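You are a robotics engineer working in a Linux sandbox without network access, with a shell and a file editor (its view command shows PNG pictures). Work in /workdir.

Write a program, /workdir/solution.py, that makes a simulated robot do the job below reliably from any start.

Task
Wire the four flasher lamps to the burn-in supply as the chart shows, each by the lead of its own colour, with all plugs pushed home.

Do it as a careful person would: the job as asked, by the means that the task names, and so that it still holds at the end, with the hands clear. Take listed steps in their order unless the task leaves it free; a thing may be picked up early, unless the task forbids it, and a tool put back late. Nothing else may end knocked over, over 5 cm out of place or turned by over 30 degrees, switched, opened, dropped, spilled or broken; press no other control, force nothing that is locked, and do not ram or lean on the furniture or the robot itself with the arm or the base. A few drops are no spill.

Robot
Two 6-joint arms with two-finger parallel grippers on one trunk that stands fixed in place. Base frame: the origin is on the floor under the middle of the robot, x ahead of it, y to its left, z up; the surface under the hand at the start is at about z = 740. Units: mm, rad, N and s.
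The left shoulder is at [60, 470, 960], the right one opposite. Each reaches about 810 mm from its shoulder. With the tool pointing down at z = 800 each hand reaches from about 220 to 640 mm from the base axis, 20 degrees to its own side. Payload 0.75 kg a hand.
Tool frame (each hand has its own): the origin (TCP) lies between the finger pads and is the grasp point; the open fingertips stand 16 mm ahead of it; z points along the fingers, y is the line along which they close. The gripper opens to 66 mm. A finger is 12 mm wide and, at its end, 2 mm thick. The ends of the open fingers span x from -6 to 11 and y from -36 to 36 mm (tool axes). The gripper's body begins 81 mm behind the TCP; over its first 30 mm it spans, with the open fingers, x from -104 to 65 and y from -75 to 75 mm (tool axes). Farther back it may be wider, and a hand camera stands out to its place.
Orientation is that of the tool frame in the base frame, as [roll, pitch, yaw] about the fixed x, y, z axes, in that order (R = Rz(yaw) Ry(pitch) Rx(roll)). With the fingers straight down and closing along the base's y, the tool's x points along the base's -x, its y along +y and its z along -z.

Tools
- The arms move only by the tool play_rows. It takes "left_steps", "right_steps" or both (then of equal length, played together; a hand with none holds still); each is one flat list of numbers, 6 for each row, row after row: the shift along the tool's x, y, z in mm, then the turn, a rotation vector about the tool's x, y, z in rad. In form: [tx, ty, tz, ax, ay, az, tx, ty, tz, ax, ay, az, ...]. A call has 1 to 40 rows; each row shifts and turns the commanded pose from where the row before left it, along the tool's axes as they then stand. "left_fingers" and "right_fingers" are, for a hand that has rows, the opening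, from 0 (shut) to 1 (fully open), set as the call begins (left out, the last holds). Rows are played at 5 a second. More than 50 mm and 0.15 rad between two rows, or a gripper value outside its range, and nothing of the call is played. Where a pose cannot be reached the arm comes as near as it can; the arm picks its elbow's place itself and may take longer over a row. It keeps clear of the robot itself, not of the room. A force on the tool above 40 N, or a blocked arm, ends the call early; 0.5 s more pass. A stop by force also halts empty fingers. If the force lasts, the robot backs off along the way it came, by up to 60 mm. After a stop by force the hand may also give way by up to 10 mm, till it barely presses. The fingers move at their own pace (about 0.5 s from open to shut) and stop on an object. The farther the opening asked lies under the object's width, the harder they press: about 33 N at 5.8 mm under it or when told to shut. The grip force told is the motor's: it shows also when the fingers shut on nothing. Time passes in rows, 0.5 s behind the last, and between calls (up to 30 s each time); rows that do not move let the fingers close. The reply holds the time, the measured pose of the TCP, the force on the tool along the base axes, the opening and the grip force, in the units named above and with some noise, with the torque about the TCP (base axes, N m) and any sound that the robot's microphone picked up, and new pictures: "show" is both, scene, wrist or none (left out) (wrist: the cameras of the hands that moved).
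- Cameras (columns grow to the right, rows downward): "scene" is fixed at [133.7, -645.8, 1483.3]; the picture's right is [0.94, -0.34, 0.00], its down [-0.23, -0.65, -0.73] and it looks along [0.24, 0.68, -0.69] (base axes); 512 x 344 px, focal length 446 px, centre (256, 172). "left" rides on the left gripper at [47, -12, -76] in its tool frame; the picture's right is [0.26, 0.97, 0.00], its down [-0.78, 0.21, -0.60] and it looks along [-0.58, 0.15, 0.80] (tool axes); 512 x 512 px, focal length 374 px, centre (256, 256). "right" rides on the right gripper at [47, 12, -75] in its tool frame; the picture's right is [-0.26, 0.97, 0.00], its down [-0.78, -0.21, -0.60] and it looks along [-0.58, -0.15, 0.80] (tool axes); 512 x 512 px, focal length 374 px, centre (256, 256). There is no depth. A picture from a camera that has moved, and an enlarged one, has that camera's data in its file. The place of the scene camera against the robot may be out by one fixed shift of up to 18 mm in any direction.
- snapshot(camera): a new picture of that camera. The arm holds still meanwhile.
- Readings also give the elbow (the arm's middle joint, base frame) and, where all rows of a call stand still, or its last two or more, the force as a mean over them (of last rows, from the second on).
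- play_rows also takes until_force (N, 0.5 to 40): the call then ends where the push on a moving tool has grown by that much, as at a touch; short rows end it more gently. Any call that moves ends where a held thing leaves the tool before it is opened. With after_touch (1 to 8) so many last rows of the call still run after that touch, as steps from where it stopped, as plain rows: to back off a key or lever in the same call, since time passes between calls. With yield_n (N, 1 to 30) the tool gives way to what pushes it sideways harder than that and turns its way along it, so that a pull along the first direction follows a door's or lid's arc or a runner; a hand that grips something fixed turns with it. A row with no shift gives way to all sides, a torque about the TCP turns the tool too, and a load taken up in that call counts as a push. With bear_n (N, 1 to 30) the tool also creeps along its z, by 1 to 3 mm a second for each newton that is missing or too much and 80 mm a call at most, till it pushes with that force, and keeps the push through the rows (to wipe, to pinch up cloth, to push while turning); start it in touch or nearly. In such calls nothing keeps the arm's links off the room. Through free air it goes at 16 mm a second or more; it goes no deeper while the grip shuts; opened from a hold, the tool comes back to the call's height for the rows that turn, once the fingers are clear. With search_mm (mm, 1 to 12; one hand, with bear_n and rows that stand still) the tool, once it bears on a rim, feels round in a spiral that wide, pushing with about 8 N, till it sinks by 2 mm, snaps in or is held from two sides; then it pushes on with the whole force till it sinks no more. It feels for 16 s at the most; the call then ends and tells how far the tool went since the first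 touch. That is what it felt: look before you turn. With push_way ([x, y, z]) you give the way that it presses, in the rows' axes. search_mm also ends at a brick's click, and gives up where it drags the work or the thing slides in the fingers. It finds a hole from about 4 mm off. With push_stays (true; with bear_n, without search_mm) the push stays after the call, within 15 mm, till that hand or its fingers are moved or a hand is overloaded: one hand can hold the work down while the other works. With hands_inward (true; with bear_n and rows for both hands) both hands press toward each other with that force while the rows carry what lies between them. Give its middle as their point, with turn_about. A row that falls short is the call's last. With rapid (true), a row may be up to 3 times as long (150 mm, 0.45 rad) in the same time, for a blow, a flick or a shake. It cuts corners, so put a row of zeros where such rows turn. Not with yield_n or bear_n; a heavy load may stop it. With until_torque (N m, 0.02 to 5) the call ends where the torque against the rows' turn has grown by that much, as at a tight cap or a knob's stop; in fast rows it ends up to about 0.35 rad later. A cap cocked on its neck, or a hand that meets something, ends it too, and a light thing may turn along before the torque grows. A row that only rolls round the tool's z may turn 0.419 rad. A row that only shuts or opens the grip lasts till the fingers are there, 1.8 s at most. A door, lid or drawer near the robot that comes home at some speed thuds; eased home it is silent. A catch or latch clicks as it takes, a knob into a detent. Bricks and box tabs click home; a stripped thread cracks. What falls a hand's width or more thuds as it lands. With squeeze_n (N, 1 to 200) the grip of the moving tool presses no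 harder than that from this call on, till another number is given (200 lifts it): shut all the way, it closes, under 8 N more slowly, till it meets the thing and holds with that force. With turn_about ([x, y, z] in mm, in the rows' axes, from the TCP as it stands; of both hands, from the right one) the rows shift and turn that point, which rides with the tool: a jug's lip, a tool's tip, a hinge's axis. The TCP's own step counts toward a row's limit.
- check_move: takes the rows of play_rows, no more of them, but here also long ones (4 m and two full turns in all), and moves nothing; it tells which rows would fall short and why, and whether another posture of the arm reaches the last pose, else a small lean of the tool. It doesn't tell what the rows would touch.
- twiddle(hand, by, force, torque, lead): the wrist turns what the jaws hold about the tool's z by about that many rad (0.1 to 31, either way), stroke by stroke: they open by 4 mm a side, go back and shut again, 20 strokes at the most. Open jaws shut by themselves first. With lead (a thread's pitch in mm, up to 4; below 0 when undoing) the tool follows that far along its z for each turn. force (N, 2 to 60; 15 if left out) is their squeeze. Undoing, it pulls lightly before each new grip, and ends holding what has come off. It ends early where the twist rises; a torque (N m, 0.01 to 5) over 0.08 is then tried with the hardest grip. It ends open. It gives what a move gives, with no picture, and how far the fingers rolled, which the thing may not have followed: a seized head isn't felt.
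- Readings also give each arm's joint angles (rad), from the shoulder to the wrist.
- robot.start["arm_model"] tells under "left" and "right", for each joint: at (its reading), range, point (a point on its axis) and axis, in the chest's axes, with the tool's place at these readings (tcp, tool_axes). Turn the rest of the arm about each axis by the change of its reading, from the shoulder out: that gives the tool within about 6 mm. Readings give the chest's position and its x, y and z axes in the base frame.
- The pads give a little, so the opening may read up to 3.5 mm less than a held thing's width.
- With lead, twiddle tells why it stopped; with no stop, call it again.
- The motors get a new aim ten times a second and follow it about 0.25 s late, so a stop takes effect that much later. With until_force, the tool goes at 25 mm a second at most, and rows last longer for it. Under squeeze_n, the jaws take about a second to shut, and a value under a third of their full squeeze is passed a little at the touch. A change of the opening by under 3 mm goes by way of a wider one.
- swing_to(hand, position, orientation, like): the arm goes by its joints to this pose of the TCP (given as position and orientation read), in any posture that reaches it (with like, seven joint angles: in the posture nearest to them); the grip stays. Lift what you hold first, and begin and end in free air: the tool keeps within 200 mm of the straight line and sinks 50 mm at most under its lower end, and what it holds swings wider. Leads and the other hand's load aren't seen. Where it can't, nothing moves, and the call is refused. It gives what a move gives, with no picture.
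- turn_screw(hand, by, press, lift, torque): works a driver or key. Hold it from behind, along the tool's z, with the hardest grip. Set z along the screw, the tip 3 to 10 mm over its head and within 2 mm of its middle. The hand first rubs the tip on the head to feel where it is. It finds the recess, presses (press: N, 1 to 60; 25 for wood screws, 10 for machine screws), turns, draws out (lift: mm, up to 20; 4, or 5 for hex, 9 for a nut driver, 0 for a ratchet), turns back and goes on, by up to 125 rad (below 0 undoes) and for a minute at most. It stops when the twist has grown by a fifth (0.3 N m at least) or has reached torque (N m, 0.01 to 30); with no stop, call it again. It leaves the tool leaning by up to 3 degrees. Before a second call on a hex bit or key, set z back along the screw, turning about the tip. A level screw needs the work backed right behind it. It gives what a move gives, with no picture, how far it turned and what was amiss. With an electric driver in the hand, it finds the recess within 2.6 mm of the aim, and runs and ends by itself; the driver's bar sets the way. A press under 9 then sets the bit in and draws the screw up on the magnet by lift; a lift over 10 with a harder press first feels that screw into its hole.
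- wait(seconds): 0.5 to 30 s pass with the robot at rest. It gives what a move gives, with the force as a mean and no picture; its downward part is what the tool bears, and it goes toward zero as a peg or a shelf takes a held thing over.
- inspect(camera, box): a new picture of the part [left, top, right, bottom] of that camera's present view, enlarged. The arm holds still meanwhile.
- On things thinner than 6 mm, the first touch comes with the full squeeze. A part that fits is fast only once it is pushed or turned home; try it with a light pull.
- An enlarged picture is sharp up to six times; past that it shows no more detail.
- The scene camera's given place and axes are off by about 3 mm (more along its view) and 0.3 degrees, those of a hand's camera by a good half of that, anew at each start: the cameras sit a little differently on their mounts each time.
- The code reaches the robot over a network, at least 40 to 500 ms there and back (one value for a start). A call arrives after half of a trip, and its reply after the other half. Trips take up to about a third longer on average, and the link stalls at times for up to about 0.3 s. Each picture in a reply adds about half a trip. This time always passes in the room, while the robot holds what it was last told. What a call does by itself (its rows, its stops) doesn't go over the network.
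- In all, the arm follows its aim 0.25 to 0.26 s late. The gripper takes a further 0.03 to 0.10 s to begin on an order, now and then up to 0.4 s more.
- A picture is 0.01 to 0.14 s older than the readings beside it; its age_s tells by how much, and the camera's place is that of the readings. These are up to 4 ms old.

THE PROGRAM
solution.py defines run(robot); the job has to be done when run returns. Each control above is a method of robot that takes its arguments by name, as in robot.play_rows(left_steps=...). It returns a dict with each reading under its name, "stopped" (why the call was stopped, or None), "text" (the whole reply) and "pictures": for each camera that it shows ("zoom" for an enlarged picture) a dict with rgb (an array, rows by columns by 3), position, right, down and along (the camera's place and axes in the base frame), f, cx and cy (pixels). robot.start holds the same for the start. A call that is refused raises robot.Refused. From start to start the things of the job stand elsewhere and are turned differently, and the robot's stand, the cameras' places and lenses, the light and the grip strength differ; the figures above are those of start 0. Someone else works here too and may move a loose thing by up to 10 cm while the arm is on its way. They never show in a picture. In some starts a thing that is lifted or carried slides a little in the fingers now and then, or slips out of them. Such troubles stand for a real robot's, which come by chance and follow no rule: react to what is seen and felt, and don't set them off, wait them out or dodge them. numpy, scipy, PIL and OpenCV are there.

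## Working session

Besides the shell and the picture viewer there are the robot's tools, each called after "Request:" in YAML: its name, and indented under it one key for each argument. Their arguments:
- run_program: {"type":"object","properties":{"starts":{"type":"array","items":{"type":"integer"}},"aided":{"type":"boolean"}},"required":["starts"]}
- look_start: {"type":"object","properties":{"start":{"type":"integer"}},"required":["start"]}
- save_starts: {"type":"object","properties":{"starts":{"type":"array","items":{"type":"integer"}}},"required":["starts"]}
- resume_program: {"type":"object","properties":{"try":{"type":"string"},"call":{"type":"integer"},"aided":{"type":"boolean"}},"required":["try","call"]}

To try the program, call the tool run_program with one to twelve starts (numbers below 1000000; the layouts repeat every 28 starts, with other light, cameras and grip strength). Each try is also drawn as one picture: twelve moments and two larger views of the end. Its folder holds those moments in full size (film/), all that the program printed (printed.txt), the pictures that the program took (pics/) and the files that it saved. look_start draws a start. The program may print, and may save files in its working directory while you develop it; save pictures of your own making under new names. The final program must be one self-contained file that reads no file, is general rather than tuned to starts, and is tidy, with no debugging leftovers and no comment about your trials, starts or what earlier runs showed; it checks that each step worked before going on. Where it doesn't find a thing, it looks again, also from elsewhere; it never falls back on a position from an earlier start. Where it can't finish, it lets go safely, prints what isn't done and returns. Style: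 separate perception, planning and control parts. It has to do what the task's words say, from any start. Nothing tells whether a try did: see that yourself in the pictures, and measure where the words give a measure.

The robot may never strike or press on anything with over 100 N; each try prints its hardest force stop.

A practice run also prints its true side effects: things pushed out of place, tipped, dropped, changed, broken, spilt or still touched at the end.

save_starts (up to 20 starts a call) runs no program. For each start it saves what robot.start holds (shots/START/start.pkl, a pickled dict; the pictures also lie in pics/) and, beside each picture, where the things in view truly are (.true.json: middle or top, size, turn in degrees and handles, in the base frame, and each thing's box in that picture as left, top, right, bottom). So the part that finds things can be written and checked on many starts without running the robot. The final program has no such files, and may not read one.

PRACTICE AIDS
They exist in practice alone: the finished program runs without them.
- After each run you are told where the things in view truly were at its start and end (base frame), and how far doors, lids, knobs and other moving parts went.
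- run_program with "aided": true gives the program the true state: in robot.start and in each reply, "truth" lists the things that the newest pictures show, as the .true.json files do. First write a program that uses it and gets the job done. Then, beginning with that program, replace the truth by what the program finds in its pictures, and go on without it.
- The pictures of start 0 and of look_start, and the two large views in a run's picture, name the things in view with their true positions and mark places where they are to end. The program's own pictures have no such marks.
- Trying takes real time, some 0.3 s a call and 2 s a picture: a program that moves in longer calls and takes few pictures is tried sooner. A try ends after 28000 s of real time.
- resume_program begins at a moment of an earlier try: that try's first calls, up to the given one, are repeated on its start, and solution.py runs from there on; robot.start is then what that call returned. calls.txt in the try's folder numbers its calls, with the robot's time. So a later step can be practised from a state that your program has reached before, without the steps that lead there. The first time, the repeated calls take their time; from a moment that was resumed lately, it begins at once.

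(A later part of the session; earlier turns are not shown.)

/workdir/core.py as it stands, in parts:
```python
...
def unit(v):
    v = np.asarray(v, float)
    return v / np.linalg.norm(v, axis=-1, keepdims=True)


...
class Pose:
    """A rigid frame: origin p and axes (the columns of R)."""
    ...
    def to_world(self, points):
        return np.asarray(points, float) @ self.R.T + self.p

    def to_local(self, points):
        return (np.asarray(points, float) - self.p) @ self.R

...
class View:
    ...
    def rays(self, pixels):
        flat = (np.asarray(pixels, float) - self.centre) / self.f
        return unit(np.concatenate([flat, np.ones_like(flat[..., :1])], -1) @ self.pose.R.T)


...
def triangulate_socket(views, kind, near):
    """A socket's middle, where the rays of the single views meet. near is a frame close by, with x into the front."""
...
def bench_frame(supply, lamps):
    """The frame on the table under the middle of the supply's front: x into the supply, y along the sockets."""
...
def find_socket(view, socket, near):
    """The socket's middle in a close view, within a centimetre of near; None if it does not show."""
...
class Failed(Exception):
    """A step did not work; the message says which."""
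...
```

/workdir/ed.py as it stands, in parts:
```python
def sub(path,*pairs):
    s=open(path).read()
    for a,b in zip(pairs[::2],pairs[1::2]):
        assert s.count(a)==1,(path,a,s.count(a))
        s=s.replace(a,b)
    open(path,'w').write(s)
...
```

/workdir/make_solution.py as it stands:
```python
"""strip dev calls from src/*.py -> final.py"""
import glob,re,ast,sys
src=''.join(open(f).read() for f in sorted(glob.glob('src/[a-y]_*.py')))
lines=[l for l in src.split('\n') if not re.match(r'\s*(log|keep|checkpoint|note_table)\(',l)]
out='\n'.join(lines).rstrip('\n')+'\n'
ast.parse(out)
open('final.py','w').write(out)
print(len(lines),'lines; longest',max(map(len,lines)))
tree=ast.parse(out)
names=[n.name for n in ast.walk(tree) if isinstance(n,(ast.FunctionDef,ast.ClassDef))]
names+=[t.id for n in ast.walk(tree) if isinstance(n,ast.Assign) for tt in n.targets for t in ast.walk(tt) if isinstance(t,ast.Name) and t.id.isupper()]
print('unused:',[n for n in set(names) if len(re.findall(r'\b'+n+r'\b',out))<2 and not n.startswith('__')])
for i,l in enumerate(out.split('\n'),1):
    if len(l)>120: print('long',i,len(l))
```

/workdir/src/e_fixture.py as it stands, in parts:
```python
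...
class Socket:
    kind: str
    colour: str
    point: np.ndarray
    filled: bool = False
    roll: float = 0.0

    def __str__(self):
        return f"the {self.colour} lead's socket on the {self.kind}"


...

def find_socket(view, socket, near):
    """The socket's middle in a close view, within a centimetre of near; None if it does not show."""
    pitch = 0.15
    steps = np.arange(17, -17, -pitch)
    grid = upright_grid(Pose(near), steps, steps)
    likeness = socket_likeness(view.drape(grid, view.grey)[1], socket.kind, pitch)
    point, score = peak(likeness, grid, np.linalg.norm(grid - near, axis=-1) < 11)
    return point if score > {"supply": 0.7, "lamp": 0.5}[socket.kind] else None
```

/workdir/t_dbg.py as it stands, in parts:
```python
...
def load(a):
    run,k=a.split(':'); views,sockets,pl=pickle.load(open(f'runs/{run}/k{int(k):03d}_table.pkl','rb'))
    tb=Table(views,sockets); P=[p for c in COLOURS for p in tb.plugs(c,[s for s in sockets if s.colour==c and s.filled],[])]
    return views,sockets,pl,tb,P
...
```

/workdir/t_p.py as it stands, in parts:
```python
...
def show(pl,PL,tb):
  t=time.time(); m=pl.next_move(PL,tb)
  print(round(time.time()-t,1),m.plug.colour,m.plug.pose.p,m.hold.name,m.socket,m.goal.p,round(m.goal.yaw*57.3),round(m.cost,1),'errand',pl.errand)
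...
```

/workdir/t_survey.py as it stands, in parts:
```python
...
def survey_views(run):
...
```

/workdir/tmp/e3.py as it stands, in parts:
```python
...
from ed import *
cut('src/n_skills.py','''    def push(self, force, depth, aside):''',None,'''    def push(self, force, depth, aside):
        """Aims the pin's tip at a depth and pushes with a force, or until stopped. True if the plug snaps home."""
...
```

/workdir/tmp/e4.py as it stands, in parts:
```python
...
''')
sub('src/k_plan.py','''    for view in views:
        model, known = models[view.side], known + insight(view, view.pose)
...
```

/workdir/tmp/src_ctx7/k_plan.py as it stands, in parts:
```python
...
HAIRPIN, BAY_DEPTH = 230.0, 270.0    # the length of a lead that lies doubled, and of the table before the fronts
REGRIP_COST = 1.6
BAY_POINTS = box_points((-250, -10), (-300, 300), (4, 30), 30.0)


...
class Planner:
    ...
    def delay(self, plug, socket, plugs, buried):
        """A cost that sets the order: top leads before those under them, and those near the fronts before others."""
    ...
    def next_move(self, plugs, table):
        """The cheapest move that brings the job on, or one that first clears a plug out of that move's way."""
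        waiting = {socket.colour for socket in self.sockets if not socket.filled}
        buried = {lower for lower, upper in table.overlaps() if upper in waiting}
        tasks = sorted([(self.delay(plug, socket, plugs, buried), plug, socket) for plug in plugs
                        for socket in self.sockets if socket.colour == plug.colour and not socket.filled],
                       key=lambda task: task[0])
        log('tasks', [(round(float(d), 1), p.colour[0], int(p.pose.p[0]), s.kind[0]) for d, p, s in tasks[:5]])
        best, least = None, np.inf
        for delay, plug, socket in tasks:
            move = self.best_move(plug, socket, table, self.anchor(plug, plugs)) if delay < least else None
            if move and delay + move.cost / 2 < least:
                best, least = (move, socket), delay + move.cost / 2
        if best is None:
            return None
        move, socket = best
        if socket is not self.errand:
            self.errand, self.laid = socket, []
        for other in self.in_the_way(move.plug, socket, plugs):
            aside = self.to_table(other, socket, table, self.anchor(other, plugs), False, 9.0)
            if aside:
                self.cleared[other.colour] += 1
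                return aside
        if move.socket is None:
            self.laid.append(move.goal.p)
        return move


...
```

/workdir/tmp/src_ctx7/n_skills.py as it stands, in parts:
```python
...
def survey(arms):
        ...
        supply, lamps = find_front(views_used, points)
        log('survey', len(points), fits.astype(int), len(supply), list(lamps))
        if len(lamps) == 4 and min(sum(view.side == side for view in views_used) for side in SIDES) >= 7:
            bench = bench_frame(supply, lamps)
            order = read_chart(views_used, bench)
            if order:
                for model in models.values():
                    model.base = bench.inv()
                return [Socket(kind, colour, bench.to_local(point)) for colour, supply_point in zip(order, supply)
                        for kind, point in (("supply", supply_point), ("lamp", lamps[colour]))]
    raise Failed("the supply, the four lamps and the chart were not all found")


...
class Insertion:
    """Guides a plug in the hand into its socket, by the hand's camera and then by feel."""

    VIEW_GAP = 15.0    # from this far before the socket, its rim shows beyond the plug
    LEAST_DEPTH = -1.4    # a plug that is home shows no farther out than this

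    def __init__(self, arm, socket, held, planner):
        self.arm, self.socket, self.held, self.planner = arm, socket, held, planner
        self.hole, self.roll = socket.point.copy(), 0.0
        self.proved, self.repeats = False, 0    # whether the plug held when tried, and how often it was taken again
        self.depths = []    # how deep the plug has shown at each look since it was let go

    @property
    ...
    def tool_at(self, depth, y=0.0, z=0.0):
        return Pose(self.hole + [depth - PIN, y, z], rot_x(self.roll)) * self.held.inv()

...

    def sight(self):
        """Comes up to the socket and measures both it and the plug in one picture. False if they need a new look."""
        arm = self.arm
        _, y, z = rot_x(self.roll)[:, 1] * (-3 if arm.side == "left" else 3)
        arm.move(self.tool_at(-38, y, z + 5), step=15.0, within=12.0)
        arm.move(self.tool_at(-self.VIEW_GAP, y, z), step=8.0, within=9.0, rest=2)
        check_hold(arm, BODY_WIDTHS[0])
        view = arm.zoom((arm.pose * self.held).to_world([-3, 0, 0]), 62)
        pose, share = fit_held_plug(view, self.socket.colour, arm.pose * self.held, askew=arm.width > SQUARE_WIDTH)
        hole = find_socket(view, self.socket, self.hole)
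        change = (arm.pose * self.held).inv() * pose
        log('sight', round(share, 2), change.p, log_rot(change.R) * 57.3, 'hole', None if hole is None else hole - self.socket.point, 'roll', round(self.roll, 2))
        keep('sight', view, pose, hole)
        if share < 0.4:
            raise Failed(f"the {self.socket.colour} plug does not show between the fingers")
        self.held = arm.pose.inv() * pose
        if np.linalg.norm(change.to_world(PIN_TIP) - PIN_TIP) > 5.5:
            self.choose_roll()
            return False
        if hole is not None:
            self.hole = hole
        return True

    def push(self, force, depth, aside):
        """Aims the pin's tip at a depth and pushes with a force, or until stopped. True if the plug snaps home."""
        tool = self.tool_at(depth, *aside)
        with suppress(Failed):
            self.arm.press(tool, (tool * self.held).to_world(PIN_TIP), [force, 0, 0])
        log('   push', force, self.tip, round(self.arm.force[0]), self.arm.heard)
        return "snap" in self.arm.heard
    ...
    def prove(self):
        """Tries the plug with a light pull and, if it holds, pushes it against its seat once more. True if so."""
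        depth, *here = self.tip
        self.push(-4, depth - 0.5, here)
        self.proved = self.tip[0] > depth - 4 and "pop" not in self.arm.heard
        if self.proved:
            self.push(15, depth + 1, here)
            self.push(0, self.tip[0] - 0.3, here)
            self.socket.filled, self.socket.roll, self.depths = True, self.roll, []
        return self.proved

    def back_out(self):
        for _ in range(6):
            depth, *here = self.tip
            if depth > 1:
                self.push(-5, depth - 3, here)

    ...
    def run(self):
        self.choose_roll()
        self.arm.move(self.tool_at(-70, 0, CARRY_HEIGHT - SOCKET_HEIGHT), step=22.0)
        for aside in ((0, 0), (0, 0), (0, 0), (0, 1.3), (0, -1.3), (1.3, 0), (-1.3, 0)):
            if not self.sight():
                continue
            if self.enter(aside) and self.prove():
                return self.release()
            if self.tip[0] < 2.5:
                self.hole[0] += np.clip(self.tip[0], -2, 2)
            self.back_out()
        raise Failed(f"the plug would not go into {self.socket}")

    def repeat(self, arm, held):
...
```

```bash
cd /workdir && cat > t_tri3.py <<'EOF'
from t_survey import *
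import re
E=[];X=[]
for run in sys.argv[1:]:
    run=os.path.basename(run)
    views,models,bench,sockets=survey_views(run); rays={}
    for f in sorted(glob.glob(f'runs/{run}/k0[0-6]*_sight.pkl')):
        v,pose,hole=pickle.load(open(f,'rb')); s=min(sockets,key=lambda s:np.linalg.norm(s.point-pose.p))
        h=find_socket(v,s,s.point)
        if h is None: continue
        rays.setdefault(s,(v.pose.p,unit(h-v.pose.p)))
    tri={s:triangulate_socket(views,s.kind,bench*Pose(s.point)) for s in sockets}
    nb=bench_frame([p for s,p in tri.items() if s.kind=='supply'],{s.colour:p for s,p in tri.items() if s.kind=='lamp'})
    proj={s:bench.to_local(nb.to_world(nb.to_local(p)*[0,1,1])) for s,p in tri.items()}
    raw={s:bench.to_local(p) for s,p in tri.items()}
    felt={};cur=None
    for l in open(f'runs/{run}/log.txt'):
        if l.startswith('MOVE'):
            m=re.search(r'-> (supply|lamp)',l); cur=m and next(s for s in sockets if s.colour==l.split()[1] and s.kind==m.group(1))
        if 'once more' in l: cur=None
        if l.startswith('   push 0') and cur: felt.setdefault(cur,float(l.split('[')[1].split()[0])-PIN)
    for s,(o,r) in rays.items():
        def miss(p): return np.linalg.norm((o+r*(p[0]-o[0])/r[0]-p)[1:])
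        E.append((s.kind=='lamp',miss(s.point),miss(proj[s]),miss(raw[s])))
    if len(felt)>5:
        d=np.array([(f-s.point[0],f-proj[s][0],f-raw[s][0]) for s,f in felt.items()]); X.append(d)
    print(run,np.array(E[-len(rays):]).max(0)[1:].round(1),'x',np.array([raw[s][0] for s in sockets]).round(1),np.array([proj[s][0] for s in sockets]).round(1),flush=True)
E=np.array(E); np.set_printoptions(precision=2)
for k in (0,1): e=E[E[:,0]==k,1:]; print(k,np.sqrt((e**2).mean(0)),e.max(0))
X=np.vstack(X); print('x mean',X.mean(0),'sd',X.std(0),'max',np.abs(X-X.mean(0)).max(0))
EOF
time python t_tri3.py runs/027_* runs/028_*
```

```text
027_start32 [1.1 0.9 0.9] x [-1.2 -0.5 -1.2 -0.7 -1.1 -0.4 -1.  -1.2] [-1.2 -1.  -1.2 -1.4 -1.1 -0.9 -1.1 -1.3]
027_start36 [1.4 2.2 2. ] x [ 0.4 -0.3  0.1  0.  -0.1 -0.6  0.2  0.4] [ 0.3 -0.1  0.2  0.5  0.1 -0.2  0.1  0.4]
027_start47 [2.  2.  1.7] x [-0.4 -0.8 -0.6  1.  -0.6 -0.  -0.7  0. ] [-0.4 -0.9 -0.5 -0.  -0.6 -1.1 -0.7 -0.2]
027_start48 [1.  1.4 1.4] x [ 0.3  0.3  0.3  0.5  0.4 -0.2  0.3  0.1] [0.4 0.2 0.4 0.5 0.3 0.2 0.3 0.5]
027_start52 [0.7 1.3 1.4] x [ 0.3 -0.5  0.1  0.4  0.1 -1.1  0.1  0.5] [ 0.4 -0.3  0.2  0.9  0.1 -0.6 -0.   0.6]
027_start59 [1.4 1.  1. ] x [-0.2  1.3 -0.1 -1.8  0.1  1.6  0.2 -2. ] [-0.5  1.2 -0.2 -1.9  0.2  1.9  0.5 -1.2]
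028_start33 [9.1 3.1 3.2] x [-1.9  1.1 -1.3 -3.  -0.4  1.5 -0.1 -1.9] [-1.5  0.6 -1.1 -3.3 -0.7  1.5 -0.3 -2.4]
028_start34 [2.  1.9 1.9] x [-0.2 -0.2 -0.5 -0.9 -0.2 -0.4 -0.  -0.8] [-0.3 -0.  -0.3 -0.6 -0.2  0.1 -0.1 -0.4]
028_start37 [1.  1.4 1.3] x [ 0.1 -0.3 -0.1 -0.9 -0.  -0.5  0.1 -0.5] [-0.   0.2  0.  -0.2  0.   0.2  0.1 -0.1]
028_start38 [0.9 1.1 1.2] x [ 0.1 -0.3  0.1  0.2  0.1 -0.4  0.4  0.2] [ 0.2  0.   0.2  0.4  0.1 -0.1  0.1  0.3]
028_start60 [0.9 1.5 1.8] x [-0.5 -1.7 -0.7  1.5 -0.8 -2.4 -1.3  0.1] [-0.4 -1.9 -0.7  1.  -1.  -2.6 -1.3  0.3]
028_start64 [1.7 1.5 1.4] x [-1.1  0.6 -0.5 -0.4 -0.5  0.7 -0.3 -1.2] [-0.8 -0.1 -0.7 -1.4 -0.5  0.2 -0.4 -1.1]
028_start75 [2.2 1.2 1.4] x [-0.7 -0.5 -0.8  0.5 -0.8 -0.  -0.5  0.2] [-0.6 -0.9 -0.7 -0.4 -0.7 -1.  -0.8 -0.5]
028_start87 [1.4 1.  0.9] x [-1.6 -0.8 -1.5 -1.4 -1.3 -0.4 -0.9 -1.4] [-1.4 -1.  -1.4 -1.8 -1.3 -0.8 -1.2 -1.6]
0 [0.75 0.89 0.89] [1.81 1.7  1.77]
1 [1.58 1.13 1.14] [9.12 3.08 3.15]
x mean [-0.72 -0.22 -0.27] sd [1.07 1.15 1.1 ] max [3.72 2.66 2.71]
real	0m13.312s
user	0m13.150s
sys	0m0.208s
```

```bash
cd /workdir && for r in runs/026* runs/027* runs/028*; do echo -n "$(basename $r) $(grep -c '^sight' $r/log.txt)/$(grep -c 'hole None' $r/log.txt)  "; done; echo; grep -h -A8 'hole None' runs/026*/log.txt runs/027*/log.txt | head -60
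```

```text
026_start19 14/0  026_start20 10/3  026_start24 10/1  026_start25 9/0  026_start27 9/0  026_start29 8/0  026_start30 8/0  026_start31 9/0  026_start35 8/0  026_start50 8/0  026_start51 8/0  026_start54 8/0  027_start32 9/0  027_start36 11/1  027_start47 10/1  027_start48 8/0  027_start52 8/0  027_start59 9/0  028_start33 707/700  028_start34 8/0  028_start37 8/0  028_start38 9/1  028_start60 8/0  028_start64 8/0  028_start75 8/0  028_start87 8/0  
sight 0.78 [0.6 0.3 5.4] [  0.4 -19.7   2.2] hole None roll 0.2
PRINT Trying again, as the plug lies so in the hand that it can't go into the blue lead's socket on the supply.
overlaps {'r<y': 7, 'r<b': 5, 'y<r': 22, 'y<g': 8, 'g<b': 6, 'b<r': 96, 'b<g': 63}
tasks [(2.5, 'b', -110, 's')]
== k49 call 537 t 1233 b(-111,-51,96|0.50)
MOVE blue [-110.8  -50.7    8. ] ('blue', 'body', 'right') 6.5 -> supply cost 7.2
hover 0.31 [-2.  -1.3  0.5] 8.17 [-26.8  -4.4   1.1]
PRINT Trying again, as the blue lead is not where it was seen.
overlaps {'r<y': 14, 'r<b': 4, 'y<r': 35, 'y<g': 1, 'y<b': 1, 'g<b': 9, 'b<r': 127, 'b<g': 79}
--
sight 0.79 [-0.6 -1.1 -0.1] [ -0.  -11.2  -0. ] hole None roll -0.2
   before [-3.8 -0.8  0.8]
   push 2 [-0.2 -1.4 -0. ] -11 None
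   push 6 [ 0.4 -1.5 -0. ] -8 None
   push 10 [ 0.8 -1.5  0.1] -10 None
   push -5 [-3.1 -1.4 -0. ] 5 None
sight 0.74 [0.9 0.4 0.2] [ 0.  -3.1  0.3] hole None roll -0.2
   before [-3.5 -1.  -0.4]
   push 2 [-0.1 -0.8 -0.3] -10 None
   push 6 [ 0.5 -0.9 -0.5] -14 None
   push 10 [ 1.2 -1.2 -0.3] -11 None
   push 13 [ 2.7 -1.1 -0.2] -17 None
   push 17 [ 6.  -1.   0.8] -24 snap
   push 12 [ 6.1 -0.9  0.9] -21 None
   push -4 [ 5.6 -0.7  1. ] 7 None
--
sight 0.73 [2.  0.5 0.1] [  0.  -15.3   0.1] hole None roll 0.4
   before [-1.7 -1.2 -0.4]
   push 2 [ 1.5 -0.   0. ] -6 None
   push 6 [ 3.2 -0.5 -0. ] -9 None
   push 10 [ 6.9 -0.3  0.3] -12 None
   push 13 [ 8.7 -0.3  0.1] -19 snap
   push 12 [ 8.7 -0.3  0.2] -18 None
   push -4 [8.3 0.4 0.5] 8 None
   push 0 [8.4 0.2 0.4] 0 None
--
sight 0.75 [1.8 1.4 3. ] [-0.1 -8.2 -1.1] hole None roll 0.3
   before [-3.5  1.  -0. ]
   push 2 [ 1.4  0.8 -1.9] -9 None
   push 6 [ 2.7  1.4 -2.7] -11 None
   push 10 [ 3.4  1.9 -3.3] -15 None
   push 13 [ 4.4  2.8 -4.7] -22 None
   push 17 [ 6.6  3.6 -8.2] -24 None
   push 21 [ 10.3   5.2 -11.6] -24 None
   push -5 [ -3.8  13.5 -13.7] 8 None
--
sight 0.97 [2.9 1.  5.3] [-0.  -8.  -0.5] hole None roll 0.0
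sight 0.98 [ 0.  -0.1  0.2] [ 0.  -2.2  0.1] hole [0.  0.9 0.3] roll 0.0
   before [-2.   0.6 -0.2]
   push 2 [0.5 0.4 0. ] -9 None
   push 6 [2.5 0.8 0.2] -11 None
   push 10 [ 3.8  1.5 -0.1] -17 None
   push 13 [7.  1.5 0.4] -19 snap
   push -4 [6.8 0.5 0.5] 9 None
   push 16 [7.7 1.7 0.6] -27 None
```

```bash
cd /workdir && python - <<'EOF'
from ed import *
sub('src/e_fixture.py',
'''    roll: float = 0.0

''','''    roll: float = 0.0
    refusals: int = 0    # how often a plug was brought to it and would not go in

''',
'''def find_socket(view, socket, near):
    """The socket's middle in a close view, within a centimetre of near; None if it does not show."""
    pitch = 0.15
''','''def find_socket(view, socket, front):
    """The socket's middle in a close view, given the x of its front; None if it does not show."""
    pitch, near = 0.15, np.r_[front, socket.point[1:]]
''')
sub('src/n_skills.py',
'''                return [Socket(kind, colour, bench.to_local(point)) for colour, supply_point in zip(order, supply)
''','''                return [Socket(kind, colour, bench.to_local(point) * [0, 1, 1])
                        for colour, supply_point in zip(order, supply)
''',
'''    VIEW_GAP = 15.0    # from this far before the socket, its rim shows beyond the plug
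''','''    STANCES = ((15, 0), (16, 0), (24, 0), (20, 6), (20, -6))    # how far before the socket it looks, and how far aside
''',
'''    def sight(self):
''','''    def sight(self, gap, aside):
''',
'''(-3 if arm.side == "left" else 3)''','''(aside + (-3 if arm.side == "left" else 3))''',
'''self.tool_at(-self.VIEW_GAP, y, z)''','''self.tool_at(-gap, y, z)''',
'''find_socket(view, self.socket, self.hole)''','''find_socket(view, self.socket, self.hole[0])''',
'''            self.hole = hole
        return True
''','''            self.hole = hole
        return hole is not None

    def take_aim(self):
        """Looks from one place after another. If the socket never shows, its place from the survey has to do."""
        for stance in self.STANCES:
            if self.sight(*stance):
                return
''',
'''            self.socket.filled, self.socket.roll, self.depths = True, self.roll, []
''','''            self.socket.filled, self.socket.roll, self.depths = True, self.roll, []
''',
'''        for aside in ((0, 0), (0, 0), (0, 0), (0, 1.3), (0, -1.3), (1.3, 0), (-1.3, 0)):
            if not self.sight():
                continue
''','''        for aside in ((0, 0), (0, 0), (0, 1.3), (0, -1.3), (1.3, 0), (-1.3, 0)):
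            self.take_aim()
''',
'''            self.back_out()
        raise Failed(''','''            self.back_out()
        self.socket.refusals += 1
        raise Failed(''')
sub('src/k_plan.py',
'''        tasks = sorted([(self.delay(plug, socket, plugs, buried), plug, socket) for plug in plugs
                        for socket in self.sockets if socket.colour == plug.colour and not socket.filled],
                       key=lambda task: task[0])
''','''        sockets = [socket for socket in self.sockets if not socket.filled and socket.refusals < MOST_REFUSALS]
        tasks = sorted([(self.delay(plug, socket, plugs, buried), plug, socket) for plug in plugs
                        for socket in sockets if socket.colour == plug.colour], key=lambda task: task[0])
''',
'''REGRIP_COST = 1.6
''','''REGRIP_COST = 1.6
MOST_REFUSALS = 5
''')
EOF
grep -n "socket.point" src/f_table.py; cat src/f_table.py | sed -n 1,246p
```

```text
44:    shares, count = carve(views, (socket.point + patch((-20, -8), (-2, 2)))[None], 0)
53:            lamp = silhouette(view, socket.point + box_points((0, 60), (-32, 32), (-SOCKET_HEIGHT, 75), 200))
60:    pose, share = fit_plug(views, socket.colour, Pose(socket.point, rot_x(socket.roll)), (4, 1.5, 1.5, 0.3, 0.05, 0.05))
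61:    return pose.p[0] - socket.point[0] if share > 0.45 else None
104:                view.hide(socket.point + box_points((-PLUG_BOOT, 0), (-7.5, 7.5), (-7.5, 7.5)))
106:                view.hide(socket.point + box_points((0, 0), (-30, 30), (-STRIPE_DROP - 8, -STRIPE_DROP + 8)))
215:            ends = [Pose(socket.point) for socket in seated] + [plug.pose for plug in found]
# ======================================================================================
# Perception: the leads on the table
# ======================================================================================

CABLE_LENGTH = 400.0    # from boot to boot
CABLE_STEP = 8.0


@dataclass(eq=False)
class Plug:
    """A loose plug. With no share of its outline seen, it only stands for one, at the end of its cable."""
    colour: str
    pose: Pose
    share: float = 0.0
    cable: np.ndarray = None    # points along its cable from the boot on, a step apart


def patch(xs, ys):
    """Points that fill a level rectangle."""
    return box_points(xs, ys, (0, 0), 2.5)[::2]


def both_sides(xs, ys):
    return np.vstack([patch(xs, ys), patch(xs, ys) * [1, -1, 1]])


def carve(views, grid, slack):
    """For each colour, from 0 to 1, how surely a grid's points lie in that lead; and how many views show them.

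    A view that sees a point through another lead counts for a half-hearted yes. The leads are widened by slack pixels.
    """
    logs, weights, count = 0.0, 1e-6, 0
    for view in views:
        shares = np.clip([2 * cv2.dilate(view.colour(c), np.ones((slack + 1, slack + 1))) for c in COLOURS], 0, 1)
        covered = 0.42 * cv2.dilate(shares.max(0), np.ones((2, 2)))
        shown, *shares = view.drape(grid, *np.maximum(shares, covered))
        weight = shown * np.float32(np.minimum(view.f / np.maximum(view.depth(grid), 20), 1))
        logs, weights, count = logs + weight * np.log(np.array(shares) + 0.04), weights + weight, count + shown
    return np.clip(2 * np.exp(logs / weights) - 0.65, 0, 1) * (count > 0), count


def shows_plug(views, socket):
    """From 0 to 1, how surely a plug of its colour stands in a socket; 0.5 where the views don't tell."""
    shares, count = carve(views, (socket.point + patch((-20, -8), (-2, 2)))[None], 0)
    return float(np.where(count >= 2, shares[COLOURS.index(socket.colour)], 0.5).mean())


def hangs_on_hand(views, sockets):
    """Whether a lead's colour keeps its place by the fingers in all these views of one open hand."""
    kept = np.ones((len(COLOURS), 1, 1)) * cv2.dilate(1 - views[0].clear, np.ones((61, 61)))
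    for view, socket in itertools.product(views, sockets):
        if socket.kind == "lamp":
            lamp = silhouette(view, socket.point + box_points((0, 60), (-32, 32), (-SOCKET_HEIGHT, 75), 200))
            kept[COLOURS.index(socket.colour)] *= view.colour(socket.colour) * (1 - lamp) > 0.5
    return kept.sum((1, 2)).max() > 250


def plug_depth(views, socket):
    """How far beyond the front of its socket a plug's face shows, but for an offset; None if it shows too little."""
    pose, share = fit_plug(views, socket.colour, Pose(socket.point, rot_x(socket.roll)), (4, 1.5, 1.5, 0.3, 0.05, 0.05))
    return pose.p[0] - socket.point[0] if share > 0.45 else None


def find_cable(view, colour, place):
    """A place on a cable, shifted across it to where a close view shows it; None if that shows no cable there."""
    x, y = np.meshgrid(np.arange(-5, 6.0), np.arange(-7, 7.1, 0.5))
    shares = sample(view.colour(colour), view.project(place.to_world(np.stack([x, y, 0 * x], -1)))).mean(1)
    shares = ndimage.gaussian_filter1d(shares, 3, mode="constant") - 0.02 * np.abs(y[:, 0])
    return place * Pose([0, y[shares.argmax(), 0], 0]) if shares.max() > 0.35 else None


def elbow_room(view, colour, place, plug):
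    """In a close view, how far other leads stay from a place on this one, to its right and to its left.

    With the pose of its plug, that plug's outline counts as its own; else a strip as wide as a cable may bend.
    """
    x, y = np.meshgrid(np.arange(-10, 8.1, 0.5), np.arange(-24, 24.1, 0.5))
    grid = place.to_world(np.stack([x, y, 0 * x], -1))
    own = np.zeros_like(view.clear)
    for part in (BODY_POINTS, BOOT_POINTS) if plug else ():
        own |= silhouette(view, plug.to_world(part))
    own = cv2.dilate(own, np.ones((int(2.2 * view.f / view.depth(place.p)),) * 2))
    shown, own, *layers = view.drape(grid, own, *[view.colour(c) for c in COLOURS])
    layers[COLOURS.index(colour)] *= (1 - own) * (np.abs(y) > 5.5)
    taken = y[ndimage.uniform_filter(np.max(layers, 0) * shown, (3, 5)) > 0.55]
    return np.min(-taken[taken <= 0], initial=24), np.min(taken[taken >= 0], initial=24)


def tape_marks(layer):
    """Where a colour forms a band across the table that is wider than a cable, as the tape round the bay does."""
    wide = ndimage.grey_opening(layer, 4)
    return ndimage.maximum_filter(ndimage.uniform_filter(wide, (81, 1)) > 0.5, (89, 7))


class Table:
    """The room over the table in the bench frame, carved into the cells that each lead fills."""

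    CORNER, CELL, SIZE = np.array([-350, -420, 2]), np.array([2, 2, 4]), (174, 420, 15)

    def __init__(self, views, sockets):
        self.views = views
        for view, socket in itertools.product(views, sockets):
            if socket.filled:
                view.hide(socket.point + box_points((-PLUG_BOOT, 0), (-7.5, 7.5), (-7.5, 7.5)))
            if socket.kind == "lamp":
                view.hide(socket.point + box_points((0, 0), (-30, 30), (-STRIPE_DROP - 8, -STRIPE_DROP + 8)))
        cells = np.moveaxis(np.indices(self.SIZE), 0, -1) * self.CELL + self.CORNER
        self.grid = cells[:, :, 0] + (PLUG_HALF - self.CORNER[2]) * UP
        self.bay = (self.grid[..., 0] < -12) & (np.abs(self.grid[..., 1]) < 360)
        self.unmarked = np.array([~tape_marks(layer) for layer in carve(views, self.grid * [1, 1, 0], 0)[0]])
        self.layers = dict(zip(COLOURS, carve(views, self.grid, 0)[0] * self.unmarked))
        shares, count = carve(views, cells.reshape(self.SIZE[0], -1, 3), 1)
        shares, count = shares.reshape(-1, *self.SIZE), count.reshape(self.SIZE)
        shares *= count >= np.where(cells[..., 2] < 8, 1, 2)
        shares[..., :4] = np.minimum(shares[..., :4], np.where(self.unmarked, 1, 0.3)[..., None])
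        self.support = dict(zip(COLOURS, shares))
        self.low, self.high = shares[..., :4].max(-1) > 0.65, shares[..., 4:].max(-1) > 0.65
        self.seen = count[..., 0] >= 2
        free = self.seen & (self.unmarked & ~self.low & ~self.high).all(0)
        self.room = ndimage.distance_transform_edt(free) * self.CELL[0]

    def at(self, image, points):
        """What a plan or a volume holds at these points."""
        cells = np.clip(np.rint((points - self.CORNER) / self.CELL).astype(int), 0, np.array(self.SIZE) - 1)
        return image[tuple(np.moveaxis(cells, -1, 0)[:image.ndim])]

    def plug_guesses(self, colour, height):
        """Poses at a height where a block of this colour has a thin tail, and nothing ahead and at a side or both."""
        grid, index = self.grid + height * UP, COLOURS.index(colour)
        layer = carve(self.views, grid, 0)[0][index] * self.unmarked[index] if height else self.layers[colour]
        middles = grid[(ndimage.uniform_filter(layer, 4) > 0.55) & (np.abs(grid[..., 1]) < 380)]
        body, tail, ahead = patch((-10, 10), (-4, 4)), patch((-32, -14), (-1, 1)), patch((17, 22), (-4, 4))
        flank = np.vstack([patch((-10, 10), (10, 13)), patch((-30, -22), (6, 9))])
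        yaws, scores = np.linspace(-np.pi, np.pi, 36, endpoint=False), []
        for yaw in yaws:
            in_body, in_tail, *spilt = (self.at(layer, middles[:, None] + part @ rot_z(yaw).T).mean(1)
                                        for part in (body, tail, ahead, flank, flank * [1, -1, 1]))
            scores.append(0.7 * in_body + 0.3 * in_tail - np.array([0.1, 0.7, 0.3]) @ np.sort(spilt, 0))
        scores = np.array(scores)
        for _ in range(8):
            if scores.size == 0 or scores.max() < 0.45:
                return
            turn, place = np.unravel_index(scores.argmax(), scores.shape)
            yield Pose(middles[place] + 12 * heading(yaws[turn]), rot_z(yaws[turn]))
            alike = np.cos(yaws - yaws[turn]) > -0.5
            offsets = (middles - middles[place]) @ rot_z(yaws[turn])
            scores[np.ix_(alike, (np.abs(offsets[:, 0]) < 20) & (np.abs(offsets[:, 1]) < 5))] = 0

    def surest(self, colour, guesses, others, known=()):
        """The known plugs and those that fit at these guesses, the surest first, but none where the others lie."""
        fits = [Plug(colour, *fit_loose_plug(self.views, colour, guess)) for guess in guesses]
        found, spine = [], patch((-PLUG_TAPER, 0), (0, 0))
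        for plug in sorted([*fits, *known], key=lambda fit: -fit.share):
            apart = [np.linalg.norm(other.pose.to_world(spine)[:, None] - plug.pose.to_world(spine), axis=2).min()
                     for other in found + others if other.colour == colour]
            if plug.share > 0.45 and min(apart, default=np.inf) > 8:
                found.append(plug)
        return found

    def follow(self, colour, start, yaws, length):
        """The likeliest way of a lead from a point, setting out in one of these headings: a beam search.

        The way gains by running through that lead's cells, once, and loses by bending.
        """
        turns, rises = (axis.ravel() for axis in np.meshgrid(np.linspace(-0.8, 0.8, 9), (-4.0, -2.0, 0.0, 2.0, 4.0)))
        runs, bends = np.sqrt(CABLE_STEP ** 2 - rises ** 2), 0.7 * turns ** 2 + 0.005 * rises ** 2
        yaws = np.array(yaws, float)
        ways, scores = np.tile(start, (len(yaws), 1, 1)), np.zeros(len(yaws))
        for _ in range(int(length / CABLE_STEP)):
            onward = yaws[:, None] + turns
            steps = np.stack([runs * np.cos(onward), runs * np.sin(onward), rises + 0 * onward], -1)
            ends = ways[:, -1:] + steps
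            gain = sum(self.at(self.support[colour], ends - k * steps / 3) for k in range(3)) / 3
            again = (np.linalg.norm(ends[:, :, None, :2] - ways[:, None, :-2, :2], axis=-1) < 5).any(-1)
            total = (scores[:, None] + gain * (1 - 0.7 * again) - bends - 0.002 * ends[..., 2]
                     - 9 * ((ends[..., 2] < 0) | (ends[..., 0] > 0))).ravel()
            order = np.argsort(-total)[:3000]
            states = np.c_[ends.reshape(-1, 3) / [3, 3, 5], wrap(onward.ravel()) / 0.35][order]
            best = order[np.sort(np.unique(np.rint(states), axis=0, return_index=True)[1])[:250]]
            ways = np.concatenate([ways[best // len(turns)], ends.reshape(-1, 1, 3)[best]], 1)
            yaws, scores = onward.ravel()[best], total[best]
        return ways[0]

    def far_end(self, colour, start, yaws):
        """A lead's way from a point as far as it shows, and the pose of a plug that would end there."""
        way = self.follow(colour, start, yaws, CABLE_LENGTH + PLUG_BOOT + CABLE_STEP)
        way = way[:np.argmax(np.cumsum(self.at(self.support[colour], way) - 0.35)) + 1]
        x, y, _ = way[-1] - way[max(-4, -len(way))]
        return way, Pose([*way[-1, :2], PLUG_HALF], rot_z(np.arctan2(y, x)))

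    def hidden_plug(self, colour, other_end, others):
        """The plug at the end of the cable that comes from the pose other_end, or a stand-in for it; or None."""
        if other_end is None:
            start = peak(ndimage.uniform_filter(self.layers[colour], 3), self.grid, self.bay)[0]
            yaws = np.arange(12) / 2
        else:
            start, yaws = other_end.to_world([-PLUG_BOOT, 0, 0]), [other_end.yaw + np.pi]
        way, end = self.far_end(colour, start, yaws)
        if np.sum(self.at(self.support[colour], way) > 0.65) < 12:
            return None
        plug, *_ = self.surest(colour, [end * Pose([x, 0, 0]) for x in (-12, -4, 4)], others) + [Plug(colour, end)]
        plug.cable = way[::-1][round(PLUG_BOOT / CABLE_STEP):]
        return plug

    def plugs(self, colour, seated, phantoms):
        """The loose plugs of the lead that is in these sockets, leaving out those known as phantoms."""
        found, wanted = [], 2 - len(seated)
        for height in (0, 10, 22):
            if sum(plug.share > 0.7 for plug in found) < wanted:
                found = self.surest(colour, self.plug_guesses(colour, height), phantoms, found)[:wanted]
        for plug in found:
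            boot = plug.pose.to_world([-PLUG_BOOT, 0, 0])
            plug.cable = self.follow(colour, boot, [plug.pose.yaw + np.pi], CABLE_LENGTH - 2 * CABLE_STEP)
        for _ in range(wanted - len(found)):
            ends = [Pose(socket.point) for socket in seated] + [plug.pose for plug in found]
            found += filter(None, [self.hidden_plug(colour, ends[0] if ends else None, found + phantoms)])
        return found

    def overlaps(self):
        """The pairs (lower, upper) of leads where the upper one's colour shows in a gap of the lower one's."""
        ways = np.array([heading(yaw) for yaw in np.linspace(0, np.pi, 12, endpoint=False)])
        counts = Counter()
        for view in self.views:
            shown, *layers = view.drape(self.grid, *[view.colour(c) for c in COLOURS])
            masks = shown & self.bay & self.unmarked & (layers >= np.maximum(np.max(layers, 0), 0.2))
            for lower, upper in itertools.permutations(range(len(COLOURS)), 2):
                apart = masks[lower] & ~ndimage.maximum_filter(masks[upper], 3)
                meet = ndimage.maximum_filter(self.low[upper] | self.high[upper], 3) & ndimage.maximum_filter(apart, 13)
                points = self.grid[masks[upper] & meet][:, None]
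                spanned = [np.all([self.at(apart, points + way * ways) for way in (-gap - 6, -gap, gap, gap + 6)], 0)
                           for gap in (7, 11, 16)]
                counts[COLOURS[lower], COLOURS[upper]] += int(np.any(spanned, (0, 2)).sum())
        log('overlaps', {a[0] + '<' + b[0]: n for (a, b), n in counts.items() if n})
        return {pair for pair, count in counts.items() if count >= max(len(self.views), counts[pair[::-1]] / 3)}

    def hindrance(self, colour, place, half):
        """From 0 to 1, how much other cable lies across a place on a lead, beside it, and in the air above it.

        half is half the lead's width there.
        """
        others = [c != colour for c in COLOURS]
        zones = ((self.low[others], patch((-9, 9), (-half, half)), 3),
                 (self.low, both_sides((-9, 9), (half + 5, half + 9)), 4),
                 (self.high[others], patch((-14, 14), (-18, 18)), 6))
        return np.array([min(1.0, gain * self.at(plans.any(0), place.to_world(zone)).mean())
                         for plans, zone, gain in zones])
```

```bash
cd /workdir && python - <<'EOF'
from ed import *
sub('src/n_skills.py',
'''            self.socket.filled, self.socket.roll, self.depths = True, self.roll, []
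''','''            self.socket.filled, self.socket.roll, self.depths = True, self.roll, []
            self.socket.point[1:] = self.hole[1:]
''')
EOF
./build.sh && python make_solution.py && cp stub.py solution.py && python t_survey.py 028_start33 | tail -5
```

```text
2047 lines; longest 120
unused: []
[210.  62. 229.  59.   1. 114. 163. 111. 168.  54. 189.  37. 159. 169. 114.  97.  45. 159. 237. 137.]
[[ -1.32  67.95  37.17]
 [ -1.03  24.37  36.87]
 [ -0.64 -19.43  36.4 ]
 [ -0.26 -63.2   35.82]] {'red': array([ -3.23, 255.78,  39.36]), 'yellow': array([   0.59, -156.68,   34.95]), 'green': array([ -2.05, 161.63,  38.26]), 'blue': array([   1.36, -251.35,   34.01])}
```

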